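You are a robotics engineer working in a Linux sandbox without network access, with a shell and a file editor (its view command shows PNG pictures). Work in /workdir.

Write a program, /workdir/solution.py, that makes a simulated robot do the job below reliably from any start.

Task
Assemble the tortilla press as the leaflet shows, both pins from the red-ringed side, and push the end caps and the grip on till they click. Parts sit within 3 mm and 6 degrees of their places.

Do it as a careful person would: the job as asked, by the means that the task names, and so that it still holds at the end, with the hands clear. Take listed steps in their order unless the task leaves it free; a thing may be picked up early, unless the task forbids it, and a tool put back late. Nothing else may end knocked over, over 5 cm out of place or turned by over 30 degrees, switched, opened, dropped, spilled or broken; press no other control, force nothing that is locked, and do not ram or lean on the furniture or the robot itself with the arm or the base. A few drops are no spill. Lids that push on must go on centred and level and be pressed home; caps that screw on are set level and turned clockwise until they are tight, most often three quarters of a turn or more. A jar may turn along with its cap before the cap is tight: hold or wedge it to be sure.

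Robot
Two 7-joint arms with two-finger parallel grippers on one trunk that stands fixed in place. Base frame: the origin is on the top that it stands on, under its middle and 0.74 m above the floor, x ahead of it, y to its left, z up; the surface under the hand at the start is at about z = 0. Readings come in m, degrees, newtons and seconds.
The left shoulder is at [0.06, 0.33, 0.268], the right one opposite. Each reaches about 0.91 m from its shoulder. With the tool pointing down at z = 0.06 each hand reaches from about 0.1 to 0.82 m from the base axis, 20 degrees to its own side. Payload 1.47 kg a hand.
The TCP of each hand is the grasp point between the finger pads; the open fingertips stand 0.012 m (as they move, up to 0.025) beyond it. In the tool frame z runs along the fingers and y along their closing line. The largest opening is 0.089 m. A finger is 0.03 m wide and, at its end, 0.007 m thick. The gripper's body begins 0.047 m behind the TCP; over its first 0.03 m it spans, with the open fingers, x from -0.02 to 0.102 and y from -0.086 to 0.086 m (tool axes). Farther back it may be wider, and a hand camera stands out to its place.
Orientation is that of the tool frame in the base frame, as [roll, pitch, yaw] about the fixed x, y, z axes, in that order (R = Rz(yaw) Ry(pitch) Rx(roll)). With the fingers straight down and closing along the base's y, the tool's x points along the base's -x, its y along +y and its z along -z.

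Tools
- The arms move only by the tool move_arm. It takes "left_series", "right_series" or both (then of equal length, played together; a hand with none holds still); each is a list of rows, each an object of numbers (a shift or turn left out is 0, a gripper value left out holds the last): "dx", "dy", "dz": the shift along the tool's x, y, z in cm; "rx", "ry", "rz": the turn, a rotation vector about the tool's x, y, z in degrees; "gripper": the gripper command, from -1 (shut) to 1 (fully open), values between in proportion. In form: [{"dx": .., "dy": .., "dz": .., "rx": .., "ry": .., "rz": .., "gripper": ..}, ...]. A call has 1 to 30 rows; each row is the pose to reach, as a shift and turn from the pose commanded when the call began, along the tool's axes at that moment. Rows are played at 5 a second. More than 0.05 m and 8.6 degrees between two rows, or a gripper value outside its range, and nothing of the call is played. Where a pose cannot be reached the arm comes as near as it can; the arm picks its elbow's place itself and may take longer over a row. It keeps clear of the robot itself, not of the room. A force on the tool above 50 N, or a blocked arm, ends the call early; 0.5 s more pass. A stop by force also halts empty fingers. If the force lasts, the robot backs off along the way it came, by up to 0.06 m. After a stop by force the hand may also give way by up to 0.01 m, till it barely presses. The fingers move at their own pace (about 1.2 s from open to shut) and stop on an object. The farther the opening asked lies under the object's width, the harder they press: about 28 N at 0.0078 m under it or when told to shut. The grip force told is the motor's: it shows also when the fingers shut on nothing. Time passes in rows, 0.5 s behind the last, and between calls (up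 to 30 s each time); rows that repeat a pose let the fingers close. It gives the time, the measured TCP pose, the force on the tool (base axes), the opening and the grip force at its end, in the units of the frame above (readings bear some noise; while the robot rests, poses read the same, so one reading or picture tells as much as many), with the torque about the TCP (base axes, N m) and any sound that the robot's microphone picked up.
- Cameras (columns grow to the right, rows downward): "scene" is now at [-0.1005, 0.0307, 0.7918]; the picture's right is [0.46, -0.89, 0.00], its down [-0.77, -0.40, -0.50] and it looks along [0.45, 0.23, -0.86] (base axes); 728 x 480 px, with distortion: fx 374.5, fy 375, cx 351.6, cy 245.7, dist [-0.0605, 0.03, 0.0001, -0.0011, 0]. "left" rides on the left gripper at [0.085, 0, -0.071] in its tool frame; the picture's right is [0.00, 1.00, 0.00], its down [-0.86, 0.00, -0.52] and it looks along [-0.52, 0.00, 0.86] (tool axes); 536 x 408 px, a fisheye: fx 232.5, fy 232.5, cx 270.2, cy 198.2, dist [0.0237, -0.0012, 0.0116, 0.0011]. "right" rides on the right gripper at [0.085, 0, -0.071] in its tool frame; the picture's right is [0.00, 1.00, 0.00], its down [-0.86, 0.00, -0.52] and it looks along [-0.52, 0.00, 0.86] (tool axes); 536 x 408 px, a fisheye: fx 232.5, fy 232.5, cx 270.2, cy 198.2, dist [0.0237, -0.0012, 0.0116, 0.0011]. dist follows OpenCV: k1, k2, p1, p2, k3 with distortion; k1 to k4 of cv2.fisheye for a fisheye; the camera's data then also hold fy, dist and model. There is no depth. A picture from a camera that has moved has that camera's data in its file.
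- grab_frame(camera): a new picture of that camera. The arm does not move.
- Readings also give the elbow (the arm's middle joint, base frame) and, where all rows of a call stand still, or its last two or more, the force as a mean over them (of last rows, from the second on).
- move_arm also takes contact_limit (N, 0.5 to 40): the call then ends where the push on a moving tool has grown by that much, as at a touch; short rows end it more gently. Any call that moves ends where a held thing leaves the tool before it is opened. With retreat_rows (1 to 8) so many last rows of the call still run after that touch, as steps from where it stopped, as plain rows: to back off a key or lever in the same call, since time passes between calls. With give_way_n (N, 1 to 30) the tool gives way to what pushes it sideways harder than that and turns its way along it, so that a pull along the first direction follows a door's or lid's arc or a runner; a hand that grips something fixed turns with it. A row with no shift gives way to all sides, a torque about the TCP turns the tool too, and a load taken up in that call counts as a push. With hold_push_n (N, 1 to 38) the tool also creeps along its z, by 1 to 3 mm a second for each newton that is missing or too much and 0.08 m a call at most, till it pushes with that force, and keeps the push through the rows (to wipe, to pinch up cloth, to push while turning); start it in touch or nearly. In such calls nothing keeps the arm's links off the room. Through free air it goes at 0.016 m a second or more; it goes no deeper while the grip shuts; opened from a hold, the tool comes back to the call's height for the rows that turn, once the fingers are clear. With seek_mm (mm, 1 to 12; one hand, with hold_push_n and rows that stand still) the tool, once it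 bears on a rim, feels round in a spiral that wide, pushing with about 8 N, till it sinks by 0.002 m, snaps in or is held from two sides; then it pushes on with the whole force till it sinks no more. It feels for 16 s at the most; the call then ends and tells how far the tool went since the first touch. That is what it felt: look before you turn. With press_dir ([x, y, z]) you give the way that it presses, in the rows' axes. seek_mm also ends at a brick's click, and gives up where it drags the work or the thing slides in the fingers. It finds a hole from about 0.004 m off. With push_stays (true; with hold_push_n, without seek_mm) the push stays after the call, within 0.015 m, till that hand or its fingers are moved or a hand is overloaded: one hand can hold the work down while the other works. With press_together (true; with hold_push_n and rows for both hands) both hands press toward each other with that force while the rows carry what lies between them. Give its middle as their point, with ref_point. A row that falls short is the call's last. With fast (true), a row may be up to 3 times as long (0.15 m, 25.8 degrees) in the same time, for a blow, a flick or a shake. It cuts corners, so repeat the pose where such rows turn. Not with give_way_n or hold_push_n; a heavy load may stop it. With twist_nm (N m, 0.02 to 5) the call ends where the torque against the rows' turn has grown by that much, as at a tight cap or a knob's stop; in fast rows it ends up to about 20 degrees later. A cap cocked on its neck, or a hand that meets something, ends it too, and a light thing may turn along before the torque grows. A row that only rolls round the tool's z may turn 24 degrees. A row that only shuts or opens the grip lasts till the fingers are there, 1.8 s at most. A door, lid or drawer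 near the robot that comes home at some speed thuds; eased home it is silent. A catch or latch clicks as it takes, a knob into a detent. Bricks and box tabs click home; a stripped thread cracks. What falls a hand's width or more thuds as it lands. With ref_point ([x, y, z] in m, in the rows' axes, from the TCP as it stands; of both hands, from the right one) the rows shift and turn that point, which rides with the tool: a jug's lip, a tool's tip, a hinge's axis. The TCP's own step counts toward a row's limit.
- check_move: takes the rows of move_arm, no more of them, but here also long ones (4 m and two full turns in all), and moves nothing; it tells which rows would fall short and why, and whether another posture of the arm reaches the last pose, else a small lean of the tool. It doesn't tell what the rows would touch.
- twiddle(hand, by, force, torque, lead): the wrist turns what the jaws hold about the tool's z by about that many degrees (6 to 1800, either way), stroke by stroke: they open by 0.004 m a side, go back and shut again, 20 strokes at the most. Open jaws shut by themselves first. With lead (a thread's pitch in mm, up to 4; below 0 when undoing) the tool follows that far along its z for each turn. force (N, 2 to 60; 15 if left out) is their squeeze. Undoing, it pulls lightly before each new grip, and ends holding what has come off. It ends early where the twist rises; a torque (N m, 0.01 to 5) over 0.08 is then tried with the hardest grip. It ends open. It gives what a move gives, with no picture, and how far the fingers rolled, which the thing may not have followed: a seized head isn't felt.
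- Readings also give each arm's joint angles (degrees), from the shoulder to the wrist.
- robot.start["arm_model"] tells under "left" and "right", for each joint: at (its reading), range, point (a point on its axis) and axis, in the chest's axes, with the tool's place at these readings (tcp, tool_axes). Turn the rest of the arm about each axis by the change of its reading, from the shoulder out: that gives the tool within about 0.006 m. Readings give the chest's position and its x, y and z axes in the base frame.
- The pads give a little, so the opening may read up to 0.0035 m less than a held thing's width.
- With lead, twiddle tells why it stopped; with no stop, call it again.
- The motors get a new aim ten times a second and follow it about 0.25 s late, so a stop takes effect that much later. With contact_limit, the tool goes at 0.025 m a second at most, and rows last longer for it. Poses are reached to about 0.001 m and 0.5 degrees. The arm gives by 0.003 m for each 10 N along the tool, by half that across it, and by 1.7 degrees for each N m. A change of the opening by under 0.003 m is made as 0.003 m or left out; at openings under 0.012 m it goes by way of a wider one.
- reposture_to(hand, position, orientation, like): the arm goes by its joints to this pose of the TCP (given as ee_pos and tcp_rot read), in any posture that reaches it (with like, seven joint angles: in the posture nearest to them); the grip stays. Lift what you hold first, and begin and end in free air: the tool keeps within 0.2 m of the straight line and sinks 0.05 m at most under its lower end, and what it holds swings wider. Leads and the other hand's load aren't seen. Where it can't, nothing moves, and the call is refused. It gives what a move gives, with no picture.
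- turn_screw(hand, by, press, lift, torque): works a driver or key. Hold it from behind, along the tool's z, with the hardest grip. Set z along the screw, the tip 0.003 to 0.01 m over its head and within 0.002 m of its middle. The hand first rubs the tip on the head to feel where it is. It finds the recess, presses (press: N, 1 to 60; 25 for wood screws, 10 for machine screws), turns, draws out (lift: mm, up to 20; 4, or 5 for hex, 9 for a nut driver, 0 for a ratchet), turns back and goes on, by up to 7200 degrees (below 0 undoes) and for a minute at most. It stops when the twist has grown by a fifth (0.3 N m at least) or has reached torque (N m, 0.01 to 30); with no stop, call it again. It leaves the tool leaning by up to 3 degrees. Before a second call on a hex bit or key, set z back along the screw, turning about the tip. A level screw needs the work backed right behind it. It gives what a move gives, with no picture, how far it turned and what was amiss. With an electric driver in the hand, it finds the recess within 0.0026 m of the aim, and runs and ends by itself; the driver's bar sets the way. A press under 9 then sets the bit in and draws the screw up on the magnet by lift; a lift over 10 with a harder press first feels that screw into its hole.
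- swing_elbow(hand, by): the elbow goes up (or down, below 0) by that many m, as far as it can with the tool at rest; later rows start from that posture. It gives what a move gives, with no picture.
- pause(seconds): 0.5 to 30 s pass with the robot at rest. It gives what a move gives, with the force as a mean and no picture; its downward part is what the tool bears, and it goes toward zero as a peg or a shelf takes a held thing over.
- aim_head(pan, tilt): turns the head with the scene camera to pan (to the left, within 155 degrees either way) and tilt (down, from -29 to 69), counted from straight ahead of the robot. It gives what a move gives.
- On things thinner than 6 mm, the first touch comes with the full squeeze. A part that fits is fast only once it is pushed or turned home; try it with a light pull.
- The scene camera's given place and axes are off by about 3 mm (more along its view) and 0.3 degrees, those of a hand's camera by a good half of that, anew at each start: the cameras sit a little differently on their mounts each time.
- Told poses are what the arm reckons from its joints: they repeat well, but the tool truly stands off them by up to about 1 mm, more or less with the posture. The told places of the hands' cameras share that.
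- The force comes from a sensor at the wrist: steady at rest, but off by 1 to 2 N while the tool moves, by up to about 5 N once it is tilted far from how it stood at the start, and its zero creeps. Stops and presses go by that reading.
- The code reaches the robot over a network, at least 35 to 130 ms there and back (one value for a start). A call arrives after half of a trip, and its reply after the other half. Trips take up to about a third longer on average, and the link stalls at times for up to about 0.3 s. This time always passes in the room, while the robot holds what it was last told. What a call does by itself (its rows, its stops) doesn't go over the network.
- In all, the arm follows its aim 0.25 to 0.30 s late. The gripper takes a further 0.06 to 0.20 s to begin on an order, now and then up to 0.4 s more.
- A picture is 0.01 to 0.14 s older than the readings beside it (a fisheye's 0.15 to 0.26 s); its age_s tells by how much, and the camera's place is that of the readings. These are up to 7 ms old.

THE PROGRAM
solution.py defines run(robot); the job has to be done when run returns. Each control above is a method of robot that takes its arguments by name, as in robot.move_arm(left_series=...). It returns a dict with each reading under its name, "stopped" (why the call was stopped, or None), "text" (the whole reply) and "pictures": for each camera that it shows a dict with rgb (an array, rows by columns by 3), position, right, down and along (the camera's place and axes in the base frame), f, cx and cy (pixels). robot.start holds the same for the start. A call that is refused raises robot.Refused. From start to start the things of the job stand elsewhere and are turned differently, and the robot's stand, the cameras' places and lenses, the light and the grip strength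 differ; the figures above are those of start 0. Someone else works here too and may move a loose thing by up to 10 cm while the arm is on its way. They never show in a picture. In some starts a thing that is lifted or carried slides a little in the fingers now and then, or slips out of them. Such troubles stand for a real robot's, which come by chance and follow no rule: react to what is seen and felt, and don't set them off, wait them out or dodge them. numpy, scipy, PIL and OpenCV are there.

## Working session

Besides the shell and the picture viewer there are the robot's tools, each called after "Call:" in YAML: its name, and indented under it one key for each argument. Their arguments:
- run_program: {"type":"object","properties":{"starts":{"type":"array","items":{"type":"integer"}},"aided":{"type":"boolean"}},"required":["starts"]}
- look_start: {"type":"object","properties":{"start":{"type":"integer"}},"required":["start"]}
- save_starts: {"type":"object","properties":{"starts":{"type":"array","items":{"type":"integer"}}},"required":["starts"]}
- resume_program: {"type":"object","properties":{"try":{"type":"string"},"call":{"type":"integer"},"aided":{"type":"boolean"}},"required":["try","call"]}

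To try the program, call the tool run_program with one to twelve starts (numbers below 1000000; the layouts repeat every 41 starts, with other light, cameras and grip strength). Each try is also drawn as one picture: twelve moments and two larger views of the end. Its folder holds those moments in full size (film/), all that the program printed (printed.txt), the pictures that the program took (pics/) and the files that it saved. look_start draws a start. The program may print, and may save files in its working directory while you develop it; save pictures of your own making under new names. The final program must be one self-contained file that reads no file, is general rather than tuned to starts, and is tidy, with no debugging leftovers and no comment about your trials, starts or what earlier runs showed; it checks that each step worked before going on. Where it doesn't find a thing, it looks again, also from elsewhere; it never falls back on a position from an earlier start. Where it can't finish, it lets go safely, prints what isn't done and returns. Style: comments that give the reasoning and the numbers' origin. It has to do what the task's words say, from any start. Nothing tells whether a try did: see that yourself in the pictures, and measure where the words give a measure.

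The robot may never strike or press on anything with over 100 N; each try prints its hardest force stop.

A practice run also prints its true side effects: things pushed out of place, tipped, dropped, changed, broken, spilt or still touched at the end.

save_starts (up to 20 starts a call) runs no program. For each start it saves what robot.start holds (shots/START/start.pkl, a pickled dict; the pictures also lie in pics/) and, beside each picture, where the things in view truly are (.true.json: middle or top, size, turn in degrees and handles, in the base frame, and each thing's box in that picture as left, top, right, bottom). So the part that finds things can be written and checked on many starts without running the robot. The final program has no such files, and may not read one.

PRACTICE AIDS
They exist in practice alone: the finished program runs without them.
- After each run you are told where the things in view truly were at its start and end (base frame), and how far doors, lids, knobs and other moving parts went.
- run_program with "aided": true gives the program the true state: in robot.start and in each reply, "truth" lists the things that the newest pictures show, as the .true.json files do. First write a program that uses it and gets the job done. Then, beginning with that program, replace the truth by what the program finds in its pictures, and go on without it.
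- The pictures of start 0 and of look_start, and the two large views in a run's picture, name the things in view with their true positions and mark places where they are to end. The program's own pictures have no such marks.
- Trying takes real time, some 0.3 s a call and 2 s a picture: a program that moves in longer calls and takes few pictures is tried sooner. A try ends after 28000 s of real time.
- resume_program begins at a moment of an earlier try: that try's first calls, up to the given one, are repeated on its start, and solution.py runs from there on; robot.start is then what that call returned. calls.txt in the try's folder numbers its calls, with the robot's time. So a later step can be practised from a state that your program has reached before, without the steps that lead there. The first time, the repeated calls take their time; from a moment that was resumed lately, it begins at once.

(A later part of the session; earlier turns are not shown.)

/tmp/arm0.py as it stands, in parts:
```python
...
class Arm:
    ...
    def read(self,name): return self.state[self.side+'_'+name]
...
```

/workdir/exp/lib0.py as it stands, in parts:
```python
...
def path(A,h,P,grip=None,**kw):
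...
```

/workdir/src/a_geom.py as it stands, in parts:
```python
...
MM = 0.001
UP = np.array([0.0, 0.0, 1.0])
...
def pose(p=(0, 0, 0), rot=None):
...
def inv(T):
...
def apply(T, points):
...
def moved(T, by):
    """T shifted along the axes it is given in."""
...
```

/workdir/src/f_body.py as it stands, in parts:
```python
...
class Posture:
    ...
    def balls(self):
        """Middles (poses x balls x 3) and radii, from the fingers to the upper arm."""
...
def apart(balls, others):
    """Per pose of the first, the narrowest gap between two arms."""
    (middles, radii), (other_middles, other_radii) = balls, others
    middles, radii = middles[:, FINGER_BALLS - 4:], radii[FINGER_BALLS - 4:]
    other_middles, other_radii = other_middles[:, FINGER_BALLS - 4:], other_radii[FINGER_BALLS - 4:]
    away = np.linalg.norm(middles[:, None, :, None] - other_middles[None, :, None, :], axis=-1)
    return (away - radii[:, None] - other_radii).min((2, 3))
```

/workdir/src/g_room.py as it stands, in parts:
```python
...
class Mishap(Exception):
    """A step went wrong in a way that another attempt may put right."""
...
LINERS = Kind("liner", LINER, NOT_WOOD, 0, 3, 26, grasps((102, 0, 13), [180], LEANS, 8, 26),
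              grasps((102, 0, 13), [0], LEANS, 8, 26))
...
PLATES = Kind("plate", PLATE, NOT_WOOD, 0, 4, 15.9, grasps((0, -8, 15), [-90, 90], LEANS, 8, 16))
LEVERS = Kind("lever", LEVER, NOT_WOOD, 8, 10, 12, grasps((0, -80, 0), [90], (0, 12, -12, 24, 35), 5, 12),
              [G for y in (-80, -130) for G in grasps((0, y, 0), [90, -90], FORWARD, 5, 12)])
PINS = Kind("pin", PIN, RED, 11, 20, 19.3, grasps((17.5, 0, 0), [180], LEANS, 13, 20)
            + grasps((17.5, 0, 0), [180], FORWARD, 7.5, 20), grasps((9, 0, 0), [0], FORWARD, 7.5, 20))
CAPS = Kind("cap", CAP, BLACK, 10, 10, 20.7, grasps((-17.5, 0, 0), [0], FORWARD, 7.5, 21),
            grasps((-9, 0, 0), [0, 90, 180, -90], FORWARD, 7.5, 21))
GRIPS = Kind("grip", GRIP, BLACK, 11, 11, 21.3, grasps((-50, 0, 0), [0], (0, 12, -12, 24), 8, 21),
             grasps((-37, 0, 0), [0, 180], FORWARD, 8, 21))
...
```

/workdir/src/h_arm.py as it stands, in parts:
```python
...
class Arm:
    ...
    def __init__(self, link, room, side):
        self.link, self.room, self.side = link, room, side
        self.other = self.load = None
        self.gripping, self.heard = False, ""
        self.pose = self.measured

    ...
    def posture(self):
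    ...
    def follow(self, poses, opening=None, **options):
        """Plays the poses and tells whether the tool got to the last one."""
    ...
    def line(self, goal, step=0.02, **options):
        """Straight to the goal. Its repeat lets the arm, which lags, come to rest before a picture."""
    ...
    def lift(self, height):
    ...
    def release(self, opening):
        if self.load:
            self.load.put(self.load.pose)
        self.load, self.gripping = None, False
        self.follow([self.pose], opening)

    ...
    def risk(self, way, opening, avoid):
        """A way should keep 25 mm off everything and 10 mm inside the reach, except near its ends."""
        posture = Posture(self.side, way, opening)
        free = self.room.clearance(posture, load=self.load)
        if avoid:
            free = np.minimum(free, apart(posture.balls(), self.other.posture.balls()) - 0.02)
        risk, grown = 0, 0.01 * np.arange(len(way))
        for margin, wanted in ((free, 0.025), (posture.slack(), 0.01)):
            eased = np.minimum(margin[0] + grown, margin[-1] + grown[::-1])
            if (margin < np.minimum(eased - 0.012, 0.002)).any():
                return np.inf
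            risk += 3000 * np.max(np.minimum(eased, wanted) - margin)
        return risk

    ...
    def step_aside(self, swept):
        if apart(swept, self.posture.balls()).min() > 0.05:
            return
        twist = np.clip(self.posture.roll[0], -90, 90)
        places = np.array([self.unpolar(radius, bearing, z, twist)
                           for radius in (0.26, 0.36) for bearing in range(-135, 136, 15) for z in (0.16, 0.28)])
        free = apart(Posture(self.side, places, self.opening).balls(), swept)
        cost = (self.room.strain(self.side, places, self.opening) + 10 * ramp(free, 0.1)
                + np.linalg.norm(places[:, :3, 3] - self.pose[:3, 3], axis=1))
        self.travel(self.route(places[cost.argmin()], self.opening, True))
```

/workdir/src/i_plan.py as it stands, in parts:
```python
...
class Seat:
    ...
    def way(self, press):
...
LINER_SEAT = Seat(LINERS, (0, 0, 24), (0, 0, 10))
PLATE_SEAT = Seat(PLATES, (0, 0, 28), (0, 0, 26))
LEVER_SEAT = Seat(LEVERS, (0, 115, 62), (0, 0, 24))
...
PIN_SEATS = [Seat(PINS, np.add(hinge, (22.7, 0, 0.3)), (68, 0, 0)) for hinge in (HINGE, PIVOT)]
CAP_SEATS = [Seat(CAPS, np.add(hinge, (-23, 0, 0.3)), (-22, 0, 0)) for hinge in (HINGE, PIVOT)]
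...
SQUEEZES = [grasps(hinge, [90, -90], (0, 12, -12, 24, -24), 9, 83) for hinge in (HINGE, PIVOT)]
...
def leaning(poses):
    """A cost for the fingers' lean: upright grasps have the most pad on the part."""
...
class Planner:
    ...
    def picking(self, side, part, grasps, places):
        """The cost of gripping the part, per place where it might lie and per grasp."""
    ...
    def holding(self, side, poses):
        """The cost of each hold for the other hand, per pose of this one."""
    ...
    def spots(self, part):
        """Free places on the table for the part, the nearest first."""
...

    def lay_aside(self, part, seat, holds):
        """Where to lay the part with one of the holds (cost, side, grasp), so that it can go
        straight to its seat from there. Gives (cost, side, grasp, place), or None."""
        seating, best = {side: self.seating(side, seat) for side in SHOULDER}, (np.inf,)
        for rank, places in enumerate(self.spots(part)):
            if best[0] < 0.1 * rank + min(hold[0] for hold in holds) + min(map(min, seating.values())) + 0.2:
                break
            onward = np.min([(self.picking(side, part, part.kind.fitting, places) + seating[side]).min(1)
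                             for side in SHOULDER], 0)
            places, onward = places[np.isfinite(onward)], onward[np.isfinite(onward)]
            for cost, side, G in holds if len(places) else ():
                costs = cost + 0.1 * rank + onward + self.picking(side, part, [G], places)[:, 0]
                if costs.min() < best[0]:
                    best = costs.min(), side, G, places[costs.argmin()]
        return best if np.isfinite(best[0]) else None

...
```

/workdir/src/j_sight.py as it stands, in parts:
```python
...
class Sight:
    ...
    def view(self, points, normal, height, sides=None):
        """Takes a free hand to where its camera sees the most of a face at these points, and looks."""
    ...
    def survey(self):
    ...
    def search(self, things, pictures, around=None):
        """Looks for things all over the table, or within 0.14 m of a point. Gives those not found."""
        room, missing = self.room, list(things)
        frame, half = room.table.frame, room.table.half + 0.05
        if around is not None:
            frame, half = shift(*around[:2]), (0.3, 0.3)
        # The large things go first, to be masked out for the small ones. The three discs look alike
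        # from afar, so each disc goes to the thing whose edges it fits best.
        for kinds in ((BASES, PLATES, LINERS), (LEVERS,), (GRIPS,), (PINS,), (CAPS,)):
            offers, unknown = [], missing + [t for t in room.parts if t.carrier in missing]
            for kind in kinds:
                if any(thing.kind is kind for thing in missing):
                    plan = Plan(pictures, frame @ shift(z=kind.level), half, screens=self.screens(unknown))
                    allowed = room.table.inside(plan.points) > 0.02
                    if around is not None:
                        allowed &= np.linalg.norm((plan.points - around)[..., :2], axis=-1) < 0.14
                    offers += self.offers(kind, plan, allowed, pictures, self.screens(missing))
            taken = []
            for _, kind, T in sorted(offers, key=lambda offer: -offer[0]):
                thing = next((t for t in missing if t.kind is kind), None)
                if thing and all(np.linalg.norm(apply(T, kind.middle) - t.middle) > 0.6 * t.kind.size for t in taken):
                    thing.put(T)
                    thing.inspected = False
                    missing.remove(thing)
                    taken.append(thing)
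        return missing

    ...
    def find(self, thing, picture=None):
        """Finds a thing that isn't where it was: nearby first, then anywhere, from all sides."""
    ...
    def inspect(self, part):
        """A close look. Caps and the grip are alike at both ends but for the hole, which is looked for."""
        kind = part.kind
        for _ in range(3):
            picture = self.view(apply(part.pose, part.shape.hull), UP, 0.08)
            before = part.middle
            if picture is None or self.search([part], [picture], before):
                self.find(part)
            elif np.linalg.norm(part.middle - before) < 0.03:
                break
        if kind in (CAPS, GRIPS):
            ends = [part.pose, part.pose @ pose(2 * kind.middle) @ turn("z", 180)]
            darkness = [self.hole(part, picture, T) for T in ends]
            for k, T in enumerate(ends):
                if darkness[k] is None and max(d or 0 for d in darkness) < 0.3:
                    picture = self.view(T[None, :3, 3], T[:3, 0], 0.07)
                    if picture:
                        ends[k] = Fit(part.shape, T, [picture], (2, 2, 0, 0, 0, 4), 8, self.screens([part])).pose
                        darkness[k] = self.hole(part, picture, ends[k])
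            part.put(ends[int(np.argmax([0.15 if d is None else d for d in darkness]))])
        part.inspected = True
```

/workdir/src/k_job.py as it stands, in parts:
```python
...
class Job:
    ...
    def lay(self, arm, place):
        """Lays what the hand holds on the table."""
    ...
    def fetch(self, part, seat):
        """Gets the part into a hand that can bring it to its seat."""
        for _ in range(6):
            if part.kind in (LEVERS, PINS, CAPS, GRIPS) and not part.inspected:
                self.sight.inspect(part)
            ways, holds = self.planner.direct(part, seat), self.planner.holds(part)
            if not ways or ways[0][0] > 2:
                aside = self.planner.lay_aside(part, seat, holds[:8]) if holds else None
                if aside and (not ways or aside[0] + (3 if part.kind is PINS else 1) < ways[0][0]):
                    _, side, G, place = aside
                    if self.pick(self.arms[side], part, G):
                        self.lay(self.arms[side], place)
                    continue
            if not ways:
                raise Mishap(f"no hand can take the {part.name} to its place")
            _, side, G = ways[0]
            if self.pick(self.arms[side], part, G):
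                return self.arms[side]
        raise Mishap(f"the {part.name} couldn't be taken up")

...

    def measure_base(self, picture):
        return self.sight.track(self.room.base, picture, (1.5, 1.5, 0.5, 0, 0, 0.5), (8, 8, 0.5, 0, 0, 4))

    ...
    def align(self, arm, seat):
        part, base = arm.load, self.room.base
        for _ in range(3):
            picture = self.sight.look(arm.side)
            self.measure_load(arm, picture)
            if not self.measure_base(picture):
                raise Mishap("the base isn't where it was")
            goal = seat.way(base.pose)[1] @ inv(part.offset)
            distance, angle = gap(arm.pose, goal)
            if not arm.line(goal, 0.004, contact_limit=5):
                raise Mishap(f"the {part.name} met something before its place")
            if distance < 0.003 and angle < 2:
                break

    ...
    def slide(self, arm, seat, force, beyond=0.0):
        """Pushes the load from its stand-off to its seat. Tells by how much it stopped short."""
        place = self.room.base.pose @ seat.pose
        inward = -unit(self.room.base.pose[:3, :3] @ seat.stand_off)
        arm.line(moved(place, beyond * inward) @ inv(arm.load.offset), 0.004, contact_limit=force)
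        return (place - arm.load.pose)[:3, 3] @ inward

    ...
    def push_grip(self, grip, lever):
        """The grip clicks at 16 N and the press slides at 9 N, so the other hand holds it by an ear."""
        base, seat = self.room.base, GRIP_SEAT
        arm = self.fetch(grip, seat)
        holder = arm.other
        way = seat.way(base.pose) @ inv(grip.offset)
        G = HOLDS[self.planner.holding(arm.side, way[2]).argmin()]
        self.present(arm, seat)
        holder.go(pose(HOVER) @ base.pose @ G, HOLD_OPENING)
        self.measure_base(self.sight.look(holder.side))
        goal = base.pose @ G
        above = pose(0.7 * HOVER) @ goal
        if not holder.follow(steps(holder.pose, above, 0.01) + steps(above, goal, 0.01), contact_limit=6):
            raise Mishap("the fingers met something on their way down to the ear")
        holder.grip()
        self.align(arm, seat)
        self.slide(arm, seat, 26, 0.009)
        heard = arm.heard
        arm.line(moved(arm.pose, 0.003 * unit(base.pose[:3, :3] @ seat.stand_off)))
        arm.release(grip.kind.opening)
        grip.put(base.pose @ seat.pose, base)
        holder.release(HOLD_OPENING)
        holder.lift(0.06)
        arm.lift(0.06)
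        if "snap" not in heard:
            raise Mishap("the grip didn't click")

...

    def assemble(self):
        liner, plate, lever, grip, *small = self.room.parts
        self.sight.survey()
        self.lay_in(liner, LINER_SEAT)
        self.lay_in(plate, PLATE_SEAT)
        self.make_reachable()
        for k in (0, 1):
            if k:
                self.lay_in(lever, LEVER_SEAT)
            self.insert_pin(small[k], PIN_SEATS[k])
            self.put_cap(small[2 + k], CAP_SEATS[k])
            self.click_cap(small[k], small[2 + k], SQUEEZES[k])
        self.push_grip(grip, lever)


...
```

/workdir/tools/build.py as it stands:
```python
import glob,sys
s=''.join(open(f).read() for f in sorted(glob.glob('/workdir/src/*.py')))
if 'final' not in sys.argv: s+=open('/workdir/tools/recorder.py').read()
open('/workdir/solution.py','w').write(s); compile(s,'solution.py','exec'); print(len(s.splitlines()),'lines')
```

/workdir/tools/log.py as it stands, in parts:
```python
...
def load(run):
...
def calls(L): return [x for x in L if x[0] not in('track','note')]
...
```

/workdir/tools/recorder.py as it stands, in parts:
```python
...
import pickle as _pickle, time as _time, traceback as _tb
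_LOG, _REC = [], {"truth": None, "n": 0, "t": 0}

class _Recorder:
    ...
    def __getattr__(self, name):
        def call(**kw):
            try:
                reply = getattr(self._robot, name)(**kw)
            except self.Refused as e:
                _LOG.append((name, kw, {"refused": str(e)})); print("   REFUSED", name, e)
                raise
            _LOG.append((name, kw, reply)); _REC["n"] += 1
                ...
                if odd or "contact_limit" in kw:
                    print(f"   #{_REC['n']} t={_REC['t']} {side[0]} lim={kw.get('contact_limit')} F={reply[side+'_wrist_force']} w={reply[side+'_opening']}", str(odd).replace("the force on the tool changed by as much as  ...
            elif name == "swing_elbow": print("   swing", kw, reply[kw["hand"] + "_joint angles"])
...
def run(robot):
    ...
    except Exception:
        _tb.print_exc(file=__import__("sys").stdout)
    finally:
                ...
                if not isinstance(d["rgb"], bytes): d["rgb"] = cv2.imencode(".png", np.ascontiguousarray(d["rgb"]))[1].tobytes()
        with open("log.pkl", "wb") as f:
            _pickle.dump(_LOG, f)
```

View /workdir/runs/013_start22/film.png

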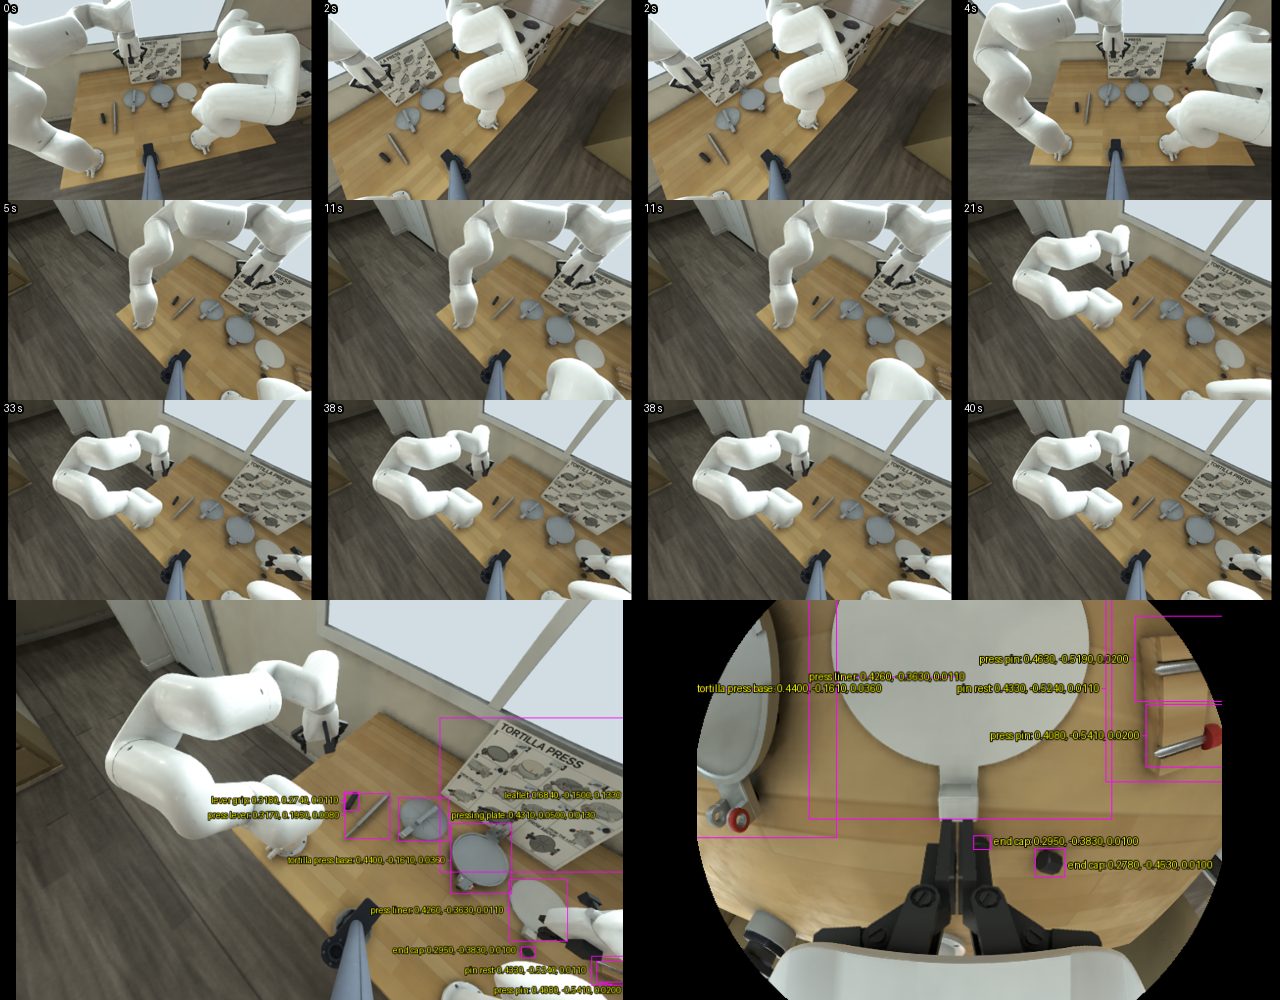

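```bash
cd /workdir; python3 - <<'E'
import sys; sys.path.insert(0,'tools')
from log import *
C=calls(load(13)); print(C[18][2]['text'][:900]); print([t for t in C[18][2].get('truth',[]) if 'liner' in t['name']])
E
python3 tools/log.py 7 4 11
```

```text
time_s: 39.5
left_ee_pos: [0.2995, 0.4245, 0.2003]
left_tcp_rot: [180.0, 0.1, -120.0]
left_wrist_force: [0.4, -0.1, -0.3]
left_ft_torque: [0.02, 0.05, 0.0]
left_opening: 0.0888
left_grasp_force: 0.1
left_joint angles: [-5.8, -44.7, -14.0, 157.4, -10.7, 66.7, -131.7]
left_elbow: [-0.1098, 0.3252, 0.5119]
right_ee_pos: [0.3414, -0.3676, 0.0754]
right_tcp_rot: [180.0, -0.2, 3.4]
right_wrist_force: [0.3, 0.1, 0.1]
right_ft_torque: [-0.01, 0.02, 0.0]
right_opening: 0.0
right_grasp_force: 9.5
right_joint angles: [-35.3, -22.5, 31.7, 165.0, 20.1, 35.9, -25.4]
right_elbow: [0.0179, -0.2669, 0.5561]
right joints allow a turn about the tool's z of: [230.0, -210.0]
chest position: [0.0001, 0.0003, 0.268]
chest axes: [[1.0, 0.0, 0.0], [0.0, 1.0, 0.0], [0.0, 0.0, 1.0]]
head pan, tilt: [45.1, 60.1]
stopped in row 4 (right hand): the held thing left the tool; the commanded pose is now the measured one
[{'name': 'press liner', 'centre': [0.426, -0.363, 0.011], 'size': [0.192, 0.159, 0.022], 'yaw': -177.0, 'tilt': 0, 'foot_top_z': [0.0, 0.022]}]
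4 r 2 [-0.03, 0.01, 0.11, 0.0, 0.0, 0.4] {} -> [0.3412, -0.3694, 0.0799] [-180.0, 0.0, 2.9] w 0.0453 0.1 F [0.3, 0.1, 0.1] 9.9   
5 r 3 [-0.0, -0.07, 5.0, -0.0, -0.0, -0.1] {} -> [0.3413, -0.3681, 0.0294] [-180.0, 0.1, 2.9] w 0.0453 0.1 F [0.2, 0.0, 0.3] 11.1   
6 r 2 [-0.02, 0.06, -0.05, -0.0, 0.1, -0.1] {} -> [0.3413, -0.369, 0.0292] [-180.0, 0.0, 2.9] w 0.0453 0.0 F [0.2, 0.3, 0.1] 12.2   
7 r 2 [-0.01, -0.03, -0.07, -0.0, -0.0, -0.1] {} -> [0.3409, -0.369, 0.0302] [-180.0, 0.0, 2.9] w 0.0453 0.1 F [0.2, 0.0, 0.2] 13.3   
8 r 2 [0.03, -0.02, 0.03, -0.0, -0.0, -0.1] {} -> [0.341, -0.369, 0.0302] [-180.0, 0.0, 2.9] w 0.0453 0.0 F [0.1, 0.1, 0.1] 14.4   
9 r 1 [0.0, 0.0, 0.0, 0.0, 0.0, 0.0, -1.0] {} -> [0.3411, -0.3685, 0.0302] [-180.0, 0.0, 3.3] w 0.0261 27.6 F [-0.3, 0.1, 0.4] 15.8   
10 r 2 [0.0, 0.0, 0.0, 0.0, 0.0, 0.0] {} -> [0.3411, -0.3686, 0.0302] [-180.0, 0.0, 3.3] w 0.0261 27.7 F [0.0, 0.2, 0.1] 16.9   
11 r 3 [0.0, 0.01, -5.97, -0.0, 0.0, 0.3] {} -> [0.3403, -0.3689, 0.0895] [179.9, 0.1, 2.8] w 0.0261 27.5 F [0.2, 0.2, -0.8] 18.1   
```

```bash
cd /workdir; export OMP_NUM_THREADS=1 OPENBLAS_NUM_THREADS=1
python3 - <<'E'
s=open('src/k_job.py').read()
s=s.replace('''        """Gets the part into a hand that can bring it to its seat."""
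        for _ in range(6):
            if part.kind in (LEVERS, PINS, CAPS, GRIPS) and not part.inspected:
''','''        """Gets the part into a hand that can bring it to its seat."""
        if isinstance(part.carrier, Arm):
            return part.carrier
        for _ in range(6):
            if not part.inspected:
''')
old=s[s.index('    def assemble(self):'):]
new='''    def recover(self, lay_down):
        """Gets both hands out of the work. A load stays in its hand, unless it is to be gripped anew."""
        for arm in self.arms.values():
            if arm.load is None:
                arm.release(max(arm.opening + 14 * MM, 0.035))
            elif arm.way_out is not None:
                arm.line(arm.way_out, 0.004, contact_limit=10)
            arm.way_out = None
            if arm.pose[2, 3] < 0.11:
                arm.lift(0.12 - arm.pose[2, 3])
        for arm in self.arms.values():
            if arm.load and lay_down:
                self.lay(arm, self.planner.nearest_spot(arm.side, arm.load))

    def attempt(self, step, *arguments):
        for count in range(1, 7):
            try:
                if count > 1:
                    self.recover(lay_down=count % 2)
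                return step(*arguments)
            except Mishap as mishap:
                print("Mishap:", mishap)
                trouble = mishap
        raise trouble

    def assemble(self):
        liner, plate, lever, grip, *small = self.room.parts
        self.sight.survey()
        self.attempt(self.lay_in, liner, LINER_SEAT)
        self.attempt(self.lay_in, plate, PLATE_SEAT)
        self.attempt(self.make_reachable)
        for k in (0, 1):
            if k:
                self.attempt(self.lay_in, lever, LEVER_SEAT)
            self.attempt(self.insert_pin, small[k], PIN_SEATS[k])
            self.attempt(self.put_cap, small[2 + k], CAP_SEATS[k])
            self.attempt(self.click_cap, small[k], small[2 + k], SQUEEZES[k])
        self.attempt(self.push_grip, grip, lever)


def run(robot):
    try:
        Job(robot).assemble()
    except Mishap as mishap:
        print("Not done:", mishap)
'''
s=s.replace(old,new)
s=s.replace('''        arm.line(moved(place, beyond * inward)''','''        arm.way_out = arm.pose
        arm.line(moved(place, beyond * inward)''')
s=s.replace('''    def measure_base(self, picture):
''','''    def measure_base(self, picture):
''')
s=s.replace('''                raise Mishap("the base isn't where it was")''','''                arm.lift(0.06)
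                self.sight.find(base)
                raise Mishap("the base wasn't where it had been")''')
open('src/k_job.py','w').write(s)
s=open('src/h_arm.py').read()
s=s.replace("self.other = self.load = None","self.other = self.load = self.way_out = None")
s=s.replace('''        self.load, self.gripping = None, False
        self.follow([self.pose], opening)''','''        self.load, self.gripping, self.way_out = None, False, None
        self.follow([self.pose], opening)''')
open('src/h_arm.py','w').write(s)
s=open('src/i_plan.py').read()
s=s.replace('''    def lay_aside(''','''    def nearest_spot(self, side, part):
        for places in self.spots(part):
            costs = self.picking(side, part, [inv(part.offset)], places)[:, 0]
            if costs.min() < leaning(part.offset) + 0.5:
                return places[costs.argmin()]
        raise Mishap(f"there is no room to lay the {part.name} down")

    def lay_aside(''')
open('src/i_plan.py','w').write(s)
s=open('src/j_sight.py').read()
s=s.replace('''                    thing.inspected = False
''','''                    thing.inspected = kind in (LINERS, PLATES)
''')
s=s.replace("picture = self.view(apply(part.pose, part.shape.hull), UP, 0.08)","picture = self.view(apply(part.pose, part.shape.hull), UP, 0.06 + 0.4 * np.ptp(part.shape.hull, axis=0).max())")
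open('src/j_sight.py','w').write(s)
E
python3 tools/build.py
```

```text
1753 lines
```

Call:
run_program:
  starts: [22]
  aided: true

```text
start 22: the program ran to its end; ended at 64 s after 32 calls; force stops 0; side effects: press plate is still touched; picture: runs/014_start22/film.png
truly, at the start (base frame, m): tortilla press base middle [0.44, -0.161, 0.036], turned -90.0 degrees; press liner middle [0.426, -0.364, 0.011], turned -177.0 degrees; pressing plate middle [0.431, 0.05, 0.013], turned -99.0 degrees; press lever middle [0.317, 0.195, 0.008], turned -90.0 degrees; press pin middle [0.408, -0.541, 0.02], turned 22.0 degrees; press pin middle [0.463, -0.519, 0.02], turned -158.0 degrees; lever grip middle [0.318, 0.274, 0.011], turned -77.0 degrees; end cap middle [0.295, -0.383, 0.01], turned -113.0 degrees; end cap middle [0.278, -0.453, 0.01], turned -114.0 degrees; pin rest middle [0.433, -0.524, 0.011], turned -68.0 degrees; leaflet middle [0.684, -0.15, 0.133], turned -90.0 degrees
truly, at the end (base frame, m): tortilla press base middle [0.44, -0.161, 0.036], turned -90.0 degrees; press liner middle [0.441, -0.177, 0.035], turned -89.0 degrees; pressing plate middle [0.431, 0.05, 0.058], turned -99.0 degrees; press lever middle [0.317, 0.195, 0.008], turned -90.0 degrees; press pin middle [0.408, -0.541, 0.02], turned 22.0 degrees; press pin middle [0.463, -0.519, 0.02], turned -158.0 degrees; lever grip middle [0.318, 0.274, 0.011], turned -77.0 degrees; end cap middle [0.295, -0.383, 0.01], turned -113.0 degrees; end cap middle [0.278, -0.453, 0.01], turned -114.0 degrees; leaflet middle [0.684, -0.15, 0.133], turned -90.0 degrees; pin rest middle [0.433, -0.524, 0.011], turned -68.0 degrees
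truly, parts that move: stove front left knob turns from 180 (shut) to 0 (open) degrees: 180 at the start, 180 to 180 on the way, 180 at the end
| 0.0 0.0 -90.1); grip(354.5 283.3 11.0 | 0.0 0.0 13.6); pin(414.4 -561.0 19.5 | 0.0 0.0 -67.3); pin(469.7 -538.7 19.5 | 0.0 0.0 -70.3); cap(281.4 -445.2 10.0 | 0.0 0.0 62.7); cap(290.6 -390.7 10.0 | 0.0 0.0 -117.1)
#12 t=20.9 pick liner right lean 0 at (442.1 -363.1 0.0 | 0.0 0.0 -177.1)
   #14 track liner True 0.98/0.98 n=184 d=(-1.0 0.6 0.0 | 0.0 0.0 0.0)
   #15 t=36.1 r lim=6 F=[0.2, 0.2, 0.0] w=0.0405 
#18 t=39.9 present right
   #20 t=46.0 r lim=5 F=[0.0, -0.1, -0.6] w=0.0261 
   #21 track liner held True 0.96/0.96 n=140 d=(0.6 -0.0 0.6 | -0.0 0.4 -0.0)
   #21 track base True 0.85/0.86 n=102 d=(-0.3 -0.9 0.6 | 0.0 0.0 -0.2)
   #22 t=47.4 r lim=5 F=[0.2, -0.1, -0.7] w=0.0261 
   #23 t=49.4 r lim=4 F=[0.4, -0.3, 0.4] w=0.0261 {'stopped': "stopped in row 6 (right hand): TOUCH; the commanded pose now l
   lowered to -0.5
   #26 track base True 0.90/0.90 n=361 d=(-0.0 -0.0 0.4 | 0.0 0.0 0.1)
   #26 track liner True 0.83/0.80 n=184 d=(-0.9 0.3 -0.3 | 0.0 0.0 0.2)
   left at (-0.9 0.3 -0.3 | 0.0 0.0 0.2)
#26 t=52.1 pick plate left lean 0 at (451.3 46.9 0.0 | 0.0 0.0 -99.0)
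   #28 track plate True 0.90/0.90 n=350 d=(-0.6 -0.2 0.0 | 0.0 0.0 0.2)
   #29 t=59.8 l lim=6 F=[0.6, -0.1, 1.4] w=0.03 
#32 t=63.6 present left
Traceback (most recent call last):
  File "solution.py", line 1744, in run
    _run(_Recorder(robot))
    ~~~~^^^^^^^^^^^^^^^^^^
  File "solution.py", line 1661, in run
    Job(robot).assemble()
    ~~~~~~~~~~~~~~~~~~~^^
  File "solution.py", line 1648, in assemble
    self.attempt(self.lay_in, plate, PLATE_SEAT)
    ~~~~~~~~~~~~^^^^^^^^^^^^^^^^^^^^^^^^^^^^^^^^
  File "solution.py", line 1638, in attempt
    return step(*arguments)
  File "solution.py", line 1511, in lay_in
    self.present(arm, seat)
    ~~~~~~~~~~~~^^^^^^^^^^^
  File "solution.py", line 1704, in outer
    r = inner(self, *a, **k)
  File "solution.py", line 1476, in present
    arm.go(way[0], then=way[1:])
    ~~~~~~^^^^^^^^^^^^^^^^^^^^^^
  File "solution.py", line 973, in go
    self.other.step_aside(Posture(self.side, poses[::2] + [goal] + list(then), width).balls())
    ~~~~~~~~~~~~~~~~~~~~~^^^^^^^^^^^^^^^^^^^^^^^^^^^^^^^^^^^^^^^^^^^^^^^^^^^^^^^^^^^^^^^^^^^^^
  File "solution.py", line 992, in step_aside
    cost = (self.room.strain(self.side, places, self.opening) + 10 * ramp(free, 0.1)
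            ~~~~~~~~~~~~~~~~~~~~~~~~~~~~~~~~~~~~~~~~~~~~~~~~~~^~~~~~~~~~~~~~~~~~~~~~
ValueError: operands could not be broadcast together with shapes (76,) (76,8) 
END calls=32 t=63.6 cpu=10
```

```bash
cd /workdir; export OMP_NUM_THREADS=1 OPENBLAS_NUM_THREADS=1
python3 - <<'E'
s=open('src/f_body.py').read()
s=s.replace('"""Per pose of the first, the narrowest gap between two arms."""','"""The narrowest gap between two arms, for each pose of the one and each of the other."""')
open('src/f_body.py','w').write(s)
s=open('src/h_arm.py').read()
s=s.replace("apart(posture.balls(), self.other.posture.balls()) - 0.02","apart(posture.balls(), self.other.posture.balls())[:, 0] - 0.02")
s=s.replace("self.opening).balls(), swept)\n","self.opening).balls(), swept).min(1)\n")
open('src/h_arm.py','w').write(s)
s=open('src/k_job.py').read()
s=s.replace("HOLDS[self.planner.holding(arm.side, way[2]).argmin()]","HOLDS[self.planner.holding(arm.side, way[2])[0].argmin()]")
open('src/k_job.py','w').write(s)
s=open('tools/recorder.py').read()
s=s.replace('''_LOG, _REC =''','''_TRACE, _print = [], print
def print(*a, **k):
    line = " ".join(map(str, a)); _TRACE.append(line)
    if line.startswith(("END", "Not done", "Mishap", "Done", "CRASH")): _print(line[:150])
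_LOG, _REC =''')
s=s.replace('''_tb.print_exc(file=__import__("sys").stdout)''','''print("CRASH", _tb.format_exc().splitlines()[-1]); print(_tb.format_exc())''')
s=s.replace('''        with open("log.pkl"''','''        open("trace.txt", "w").write("\\n".join(_TRACE) + "\\n")
        with open("log.pkl"''')
s=s.replace('''str(odd).replace("the force on the tool changed by as much as was asked", "TOUCH")[:75 if 'was asked' in str(odd) and 'heard' not in odd else 400] if odd else "")''','''" ".join("TOUCH" if "as was asked" in v else "LEFT" if "left the tool" in v else f"{k}={v}" for k, v in odd.items()))''')
open('tools/recorder.py','w').write(s)
E
python3 tools/build.py
```

```text
1758 lines
```

Call:
run_program:
  starts: [22]
  aided: true

```text
start 22: the program ran to its end; ended at 503 s after 302 calls; force stops 0; side effects: none; picture: runs/015_start22/film.png
truly, at the start (base frame, m): tortilla press base middle [0.44, -0.161, 0.036], turned -90.0 degrees; press liner middle [0.426, -0.364, 0.011], turned -177.0 degrees; pressing plate middle [0.431, 0.05, 0.013], turned -99.0 degrees; press lever middle [0.317, 0.195, 0.008], turned -90.0 degrees; press pin middle [0.408, -0.541, 0.02], turned 22.0 degrees; press pin middle [0.463, -0.519, 0.02], turned -158.0 degrees; lever grip middle [0.318, 0.274, 0.011], turned -77.0 degrees; end cap middle [0.295, -0.383, 0.01], turned -113.0 degrees; end cap middle [0.278, -0.453, 0.01], turned -114.0 degrees; pin rest middle [0.433, -0.524, 0.011], turned -68.0 degrees; leaflet middle [0.684, -0.15, 0.133], turned -90.0 degrees
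truly, at the end (base frame, m): tortilla press base middle [0.461, -0.159, 0.036], turned -87.0 degrees; press liner middle [0.461, -0.175, 0.035], turned -87.0 degrees; pressing plate middle [0.441, -0.161, 0.041], turned -87.0 degrees; press lever middle [0.463, -0.16, 0.062], turned -86.0 degrees; press pin middle [0.346, -0.166, 0.038], turned 3.0 degrees; press pin middle [0.576, -0.154, 0.061], turned 3.0 degrees; lever grip middle [0.378, 0.012, 0.012], turned 110.0 degrees; end cap middle [0.574, -0.12, 0.061], turned 3.0 degrees; end cap middle [0.344, -0.133, 0.038], turned 3.0 degrees; leaflet middle [0.684, -0.15, 0.133], turned -90.0 degrees; pin rest middle [0.432, -0.524, 0.011], turned -68.0 degrees
truly, parts that move: stove front left knob turns from 180 (shut) to 0 (open) degrees: 180 at the start, 180 to 180 on the way, 180 at the end
Mishap: the lever slipped out of the fingers
Mishap: the grip didn't click
Mishap: the grip didn't click
Mishap: the grip didn't click
Mishap: the fingers didn't close on the grip
Mishap: the base wasn't where it had been
Mishap: the grip didn't click
Not done: the grip didn't click
END calls=302 t=502.6 cpu=25
```

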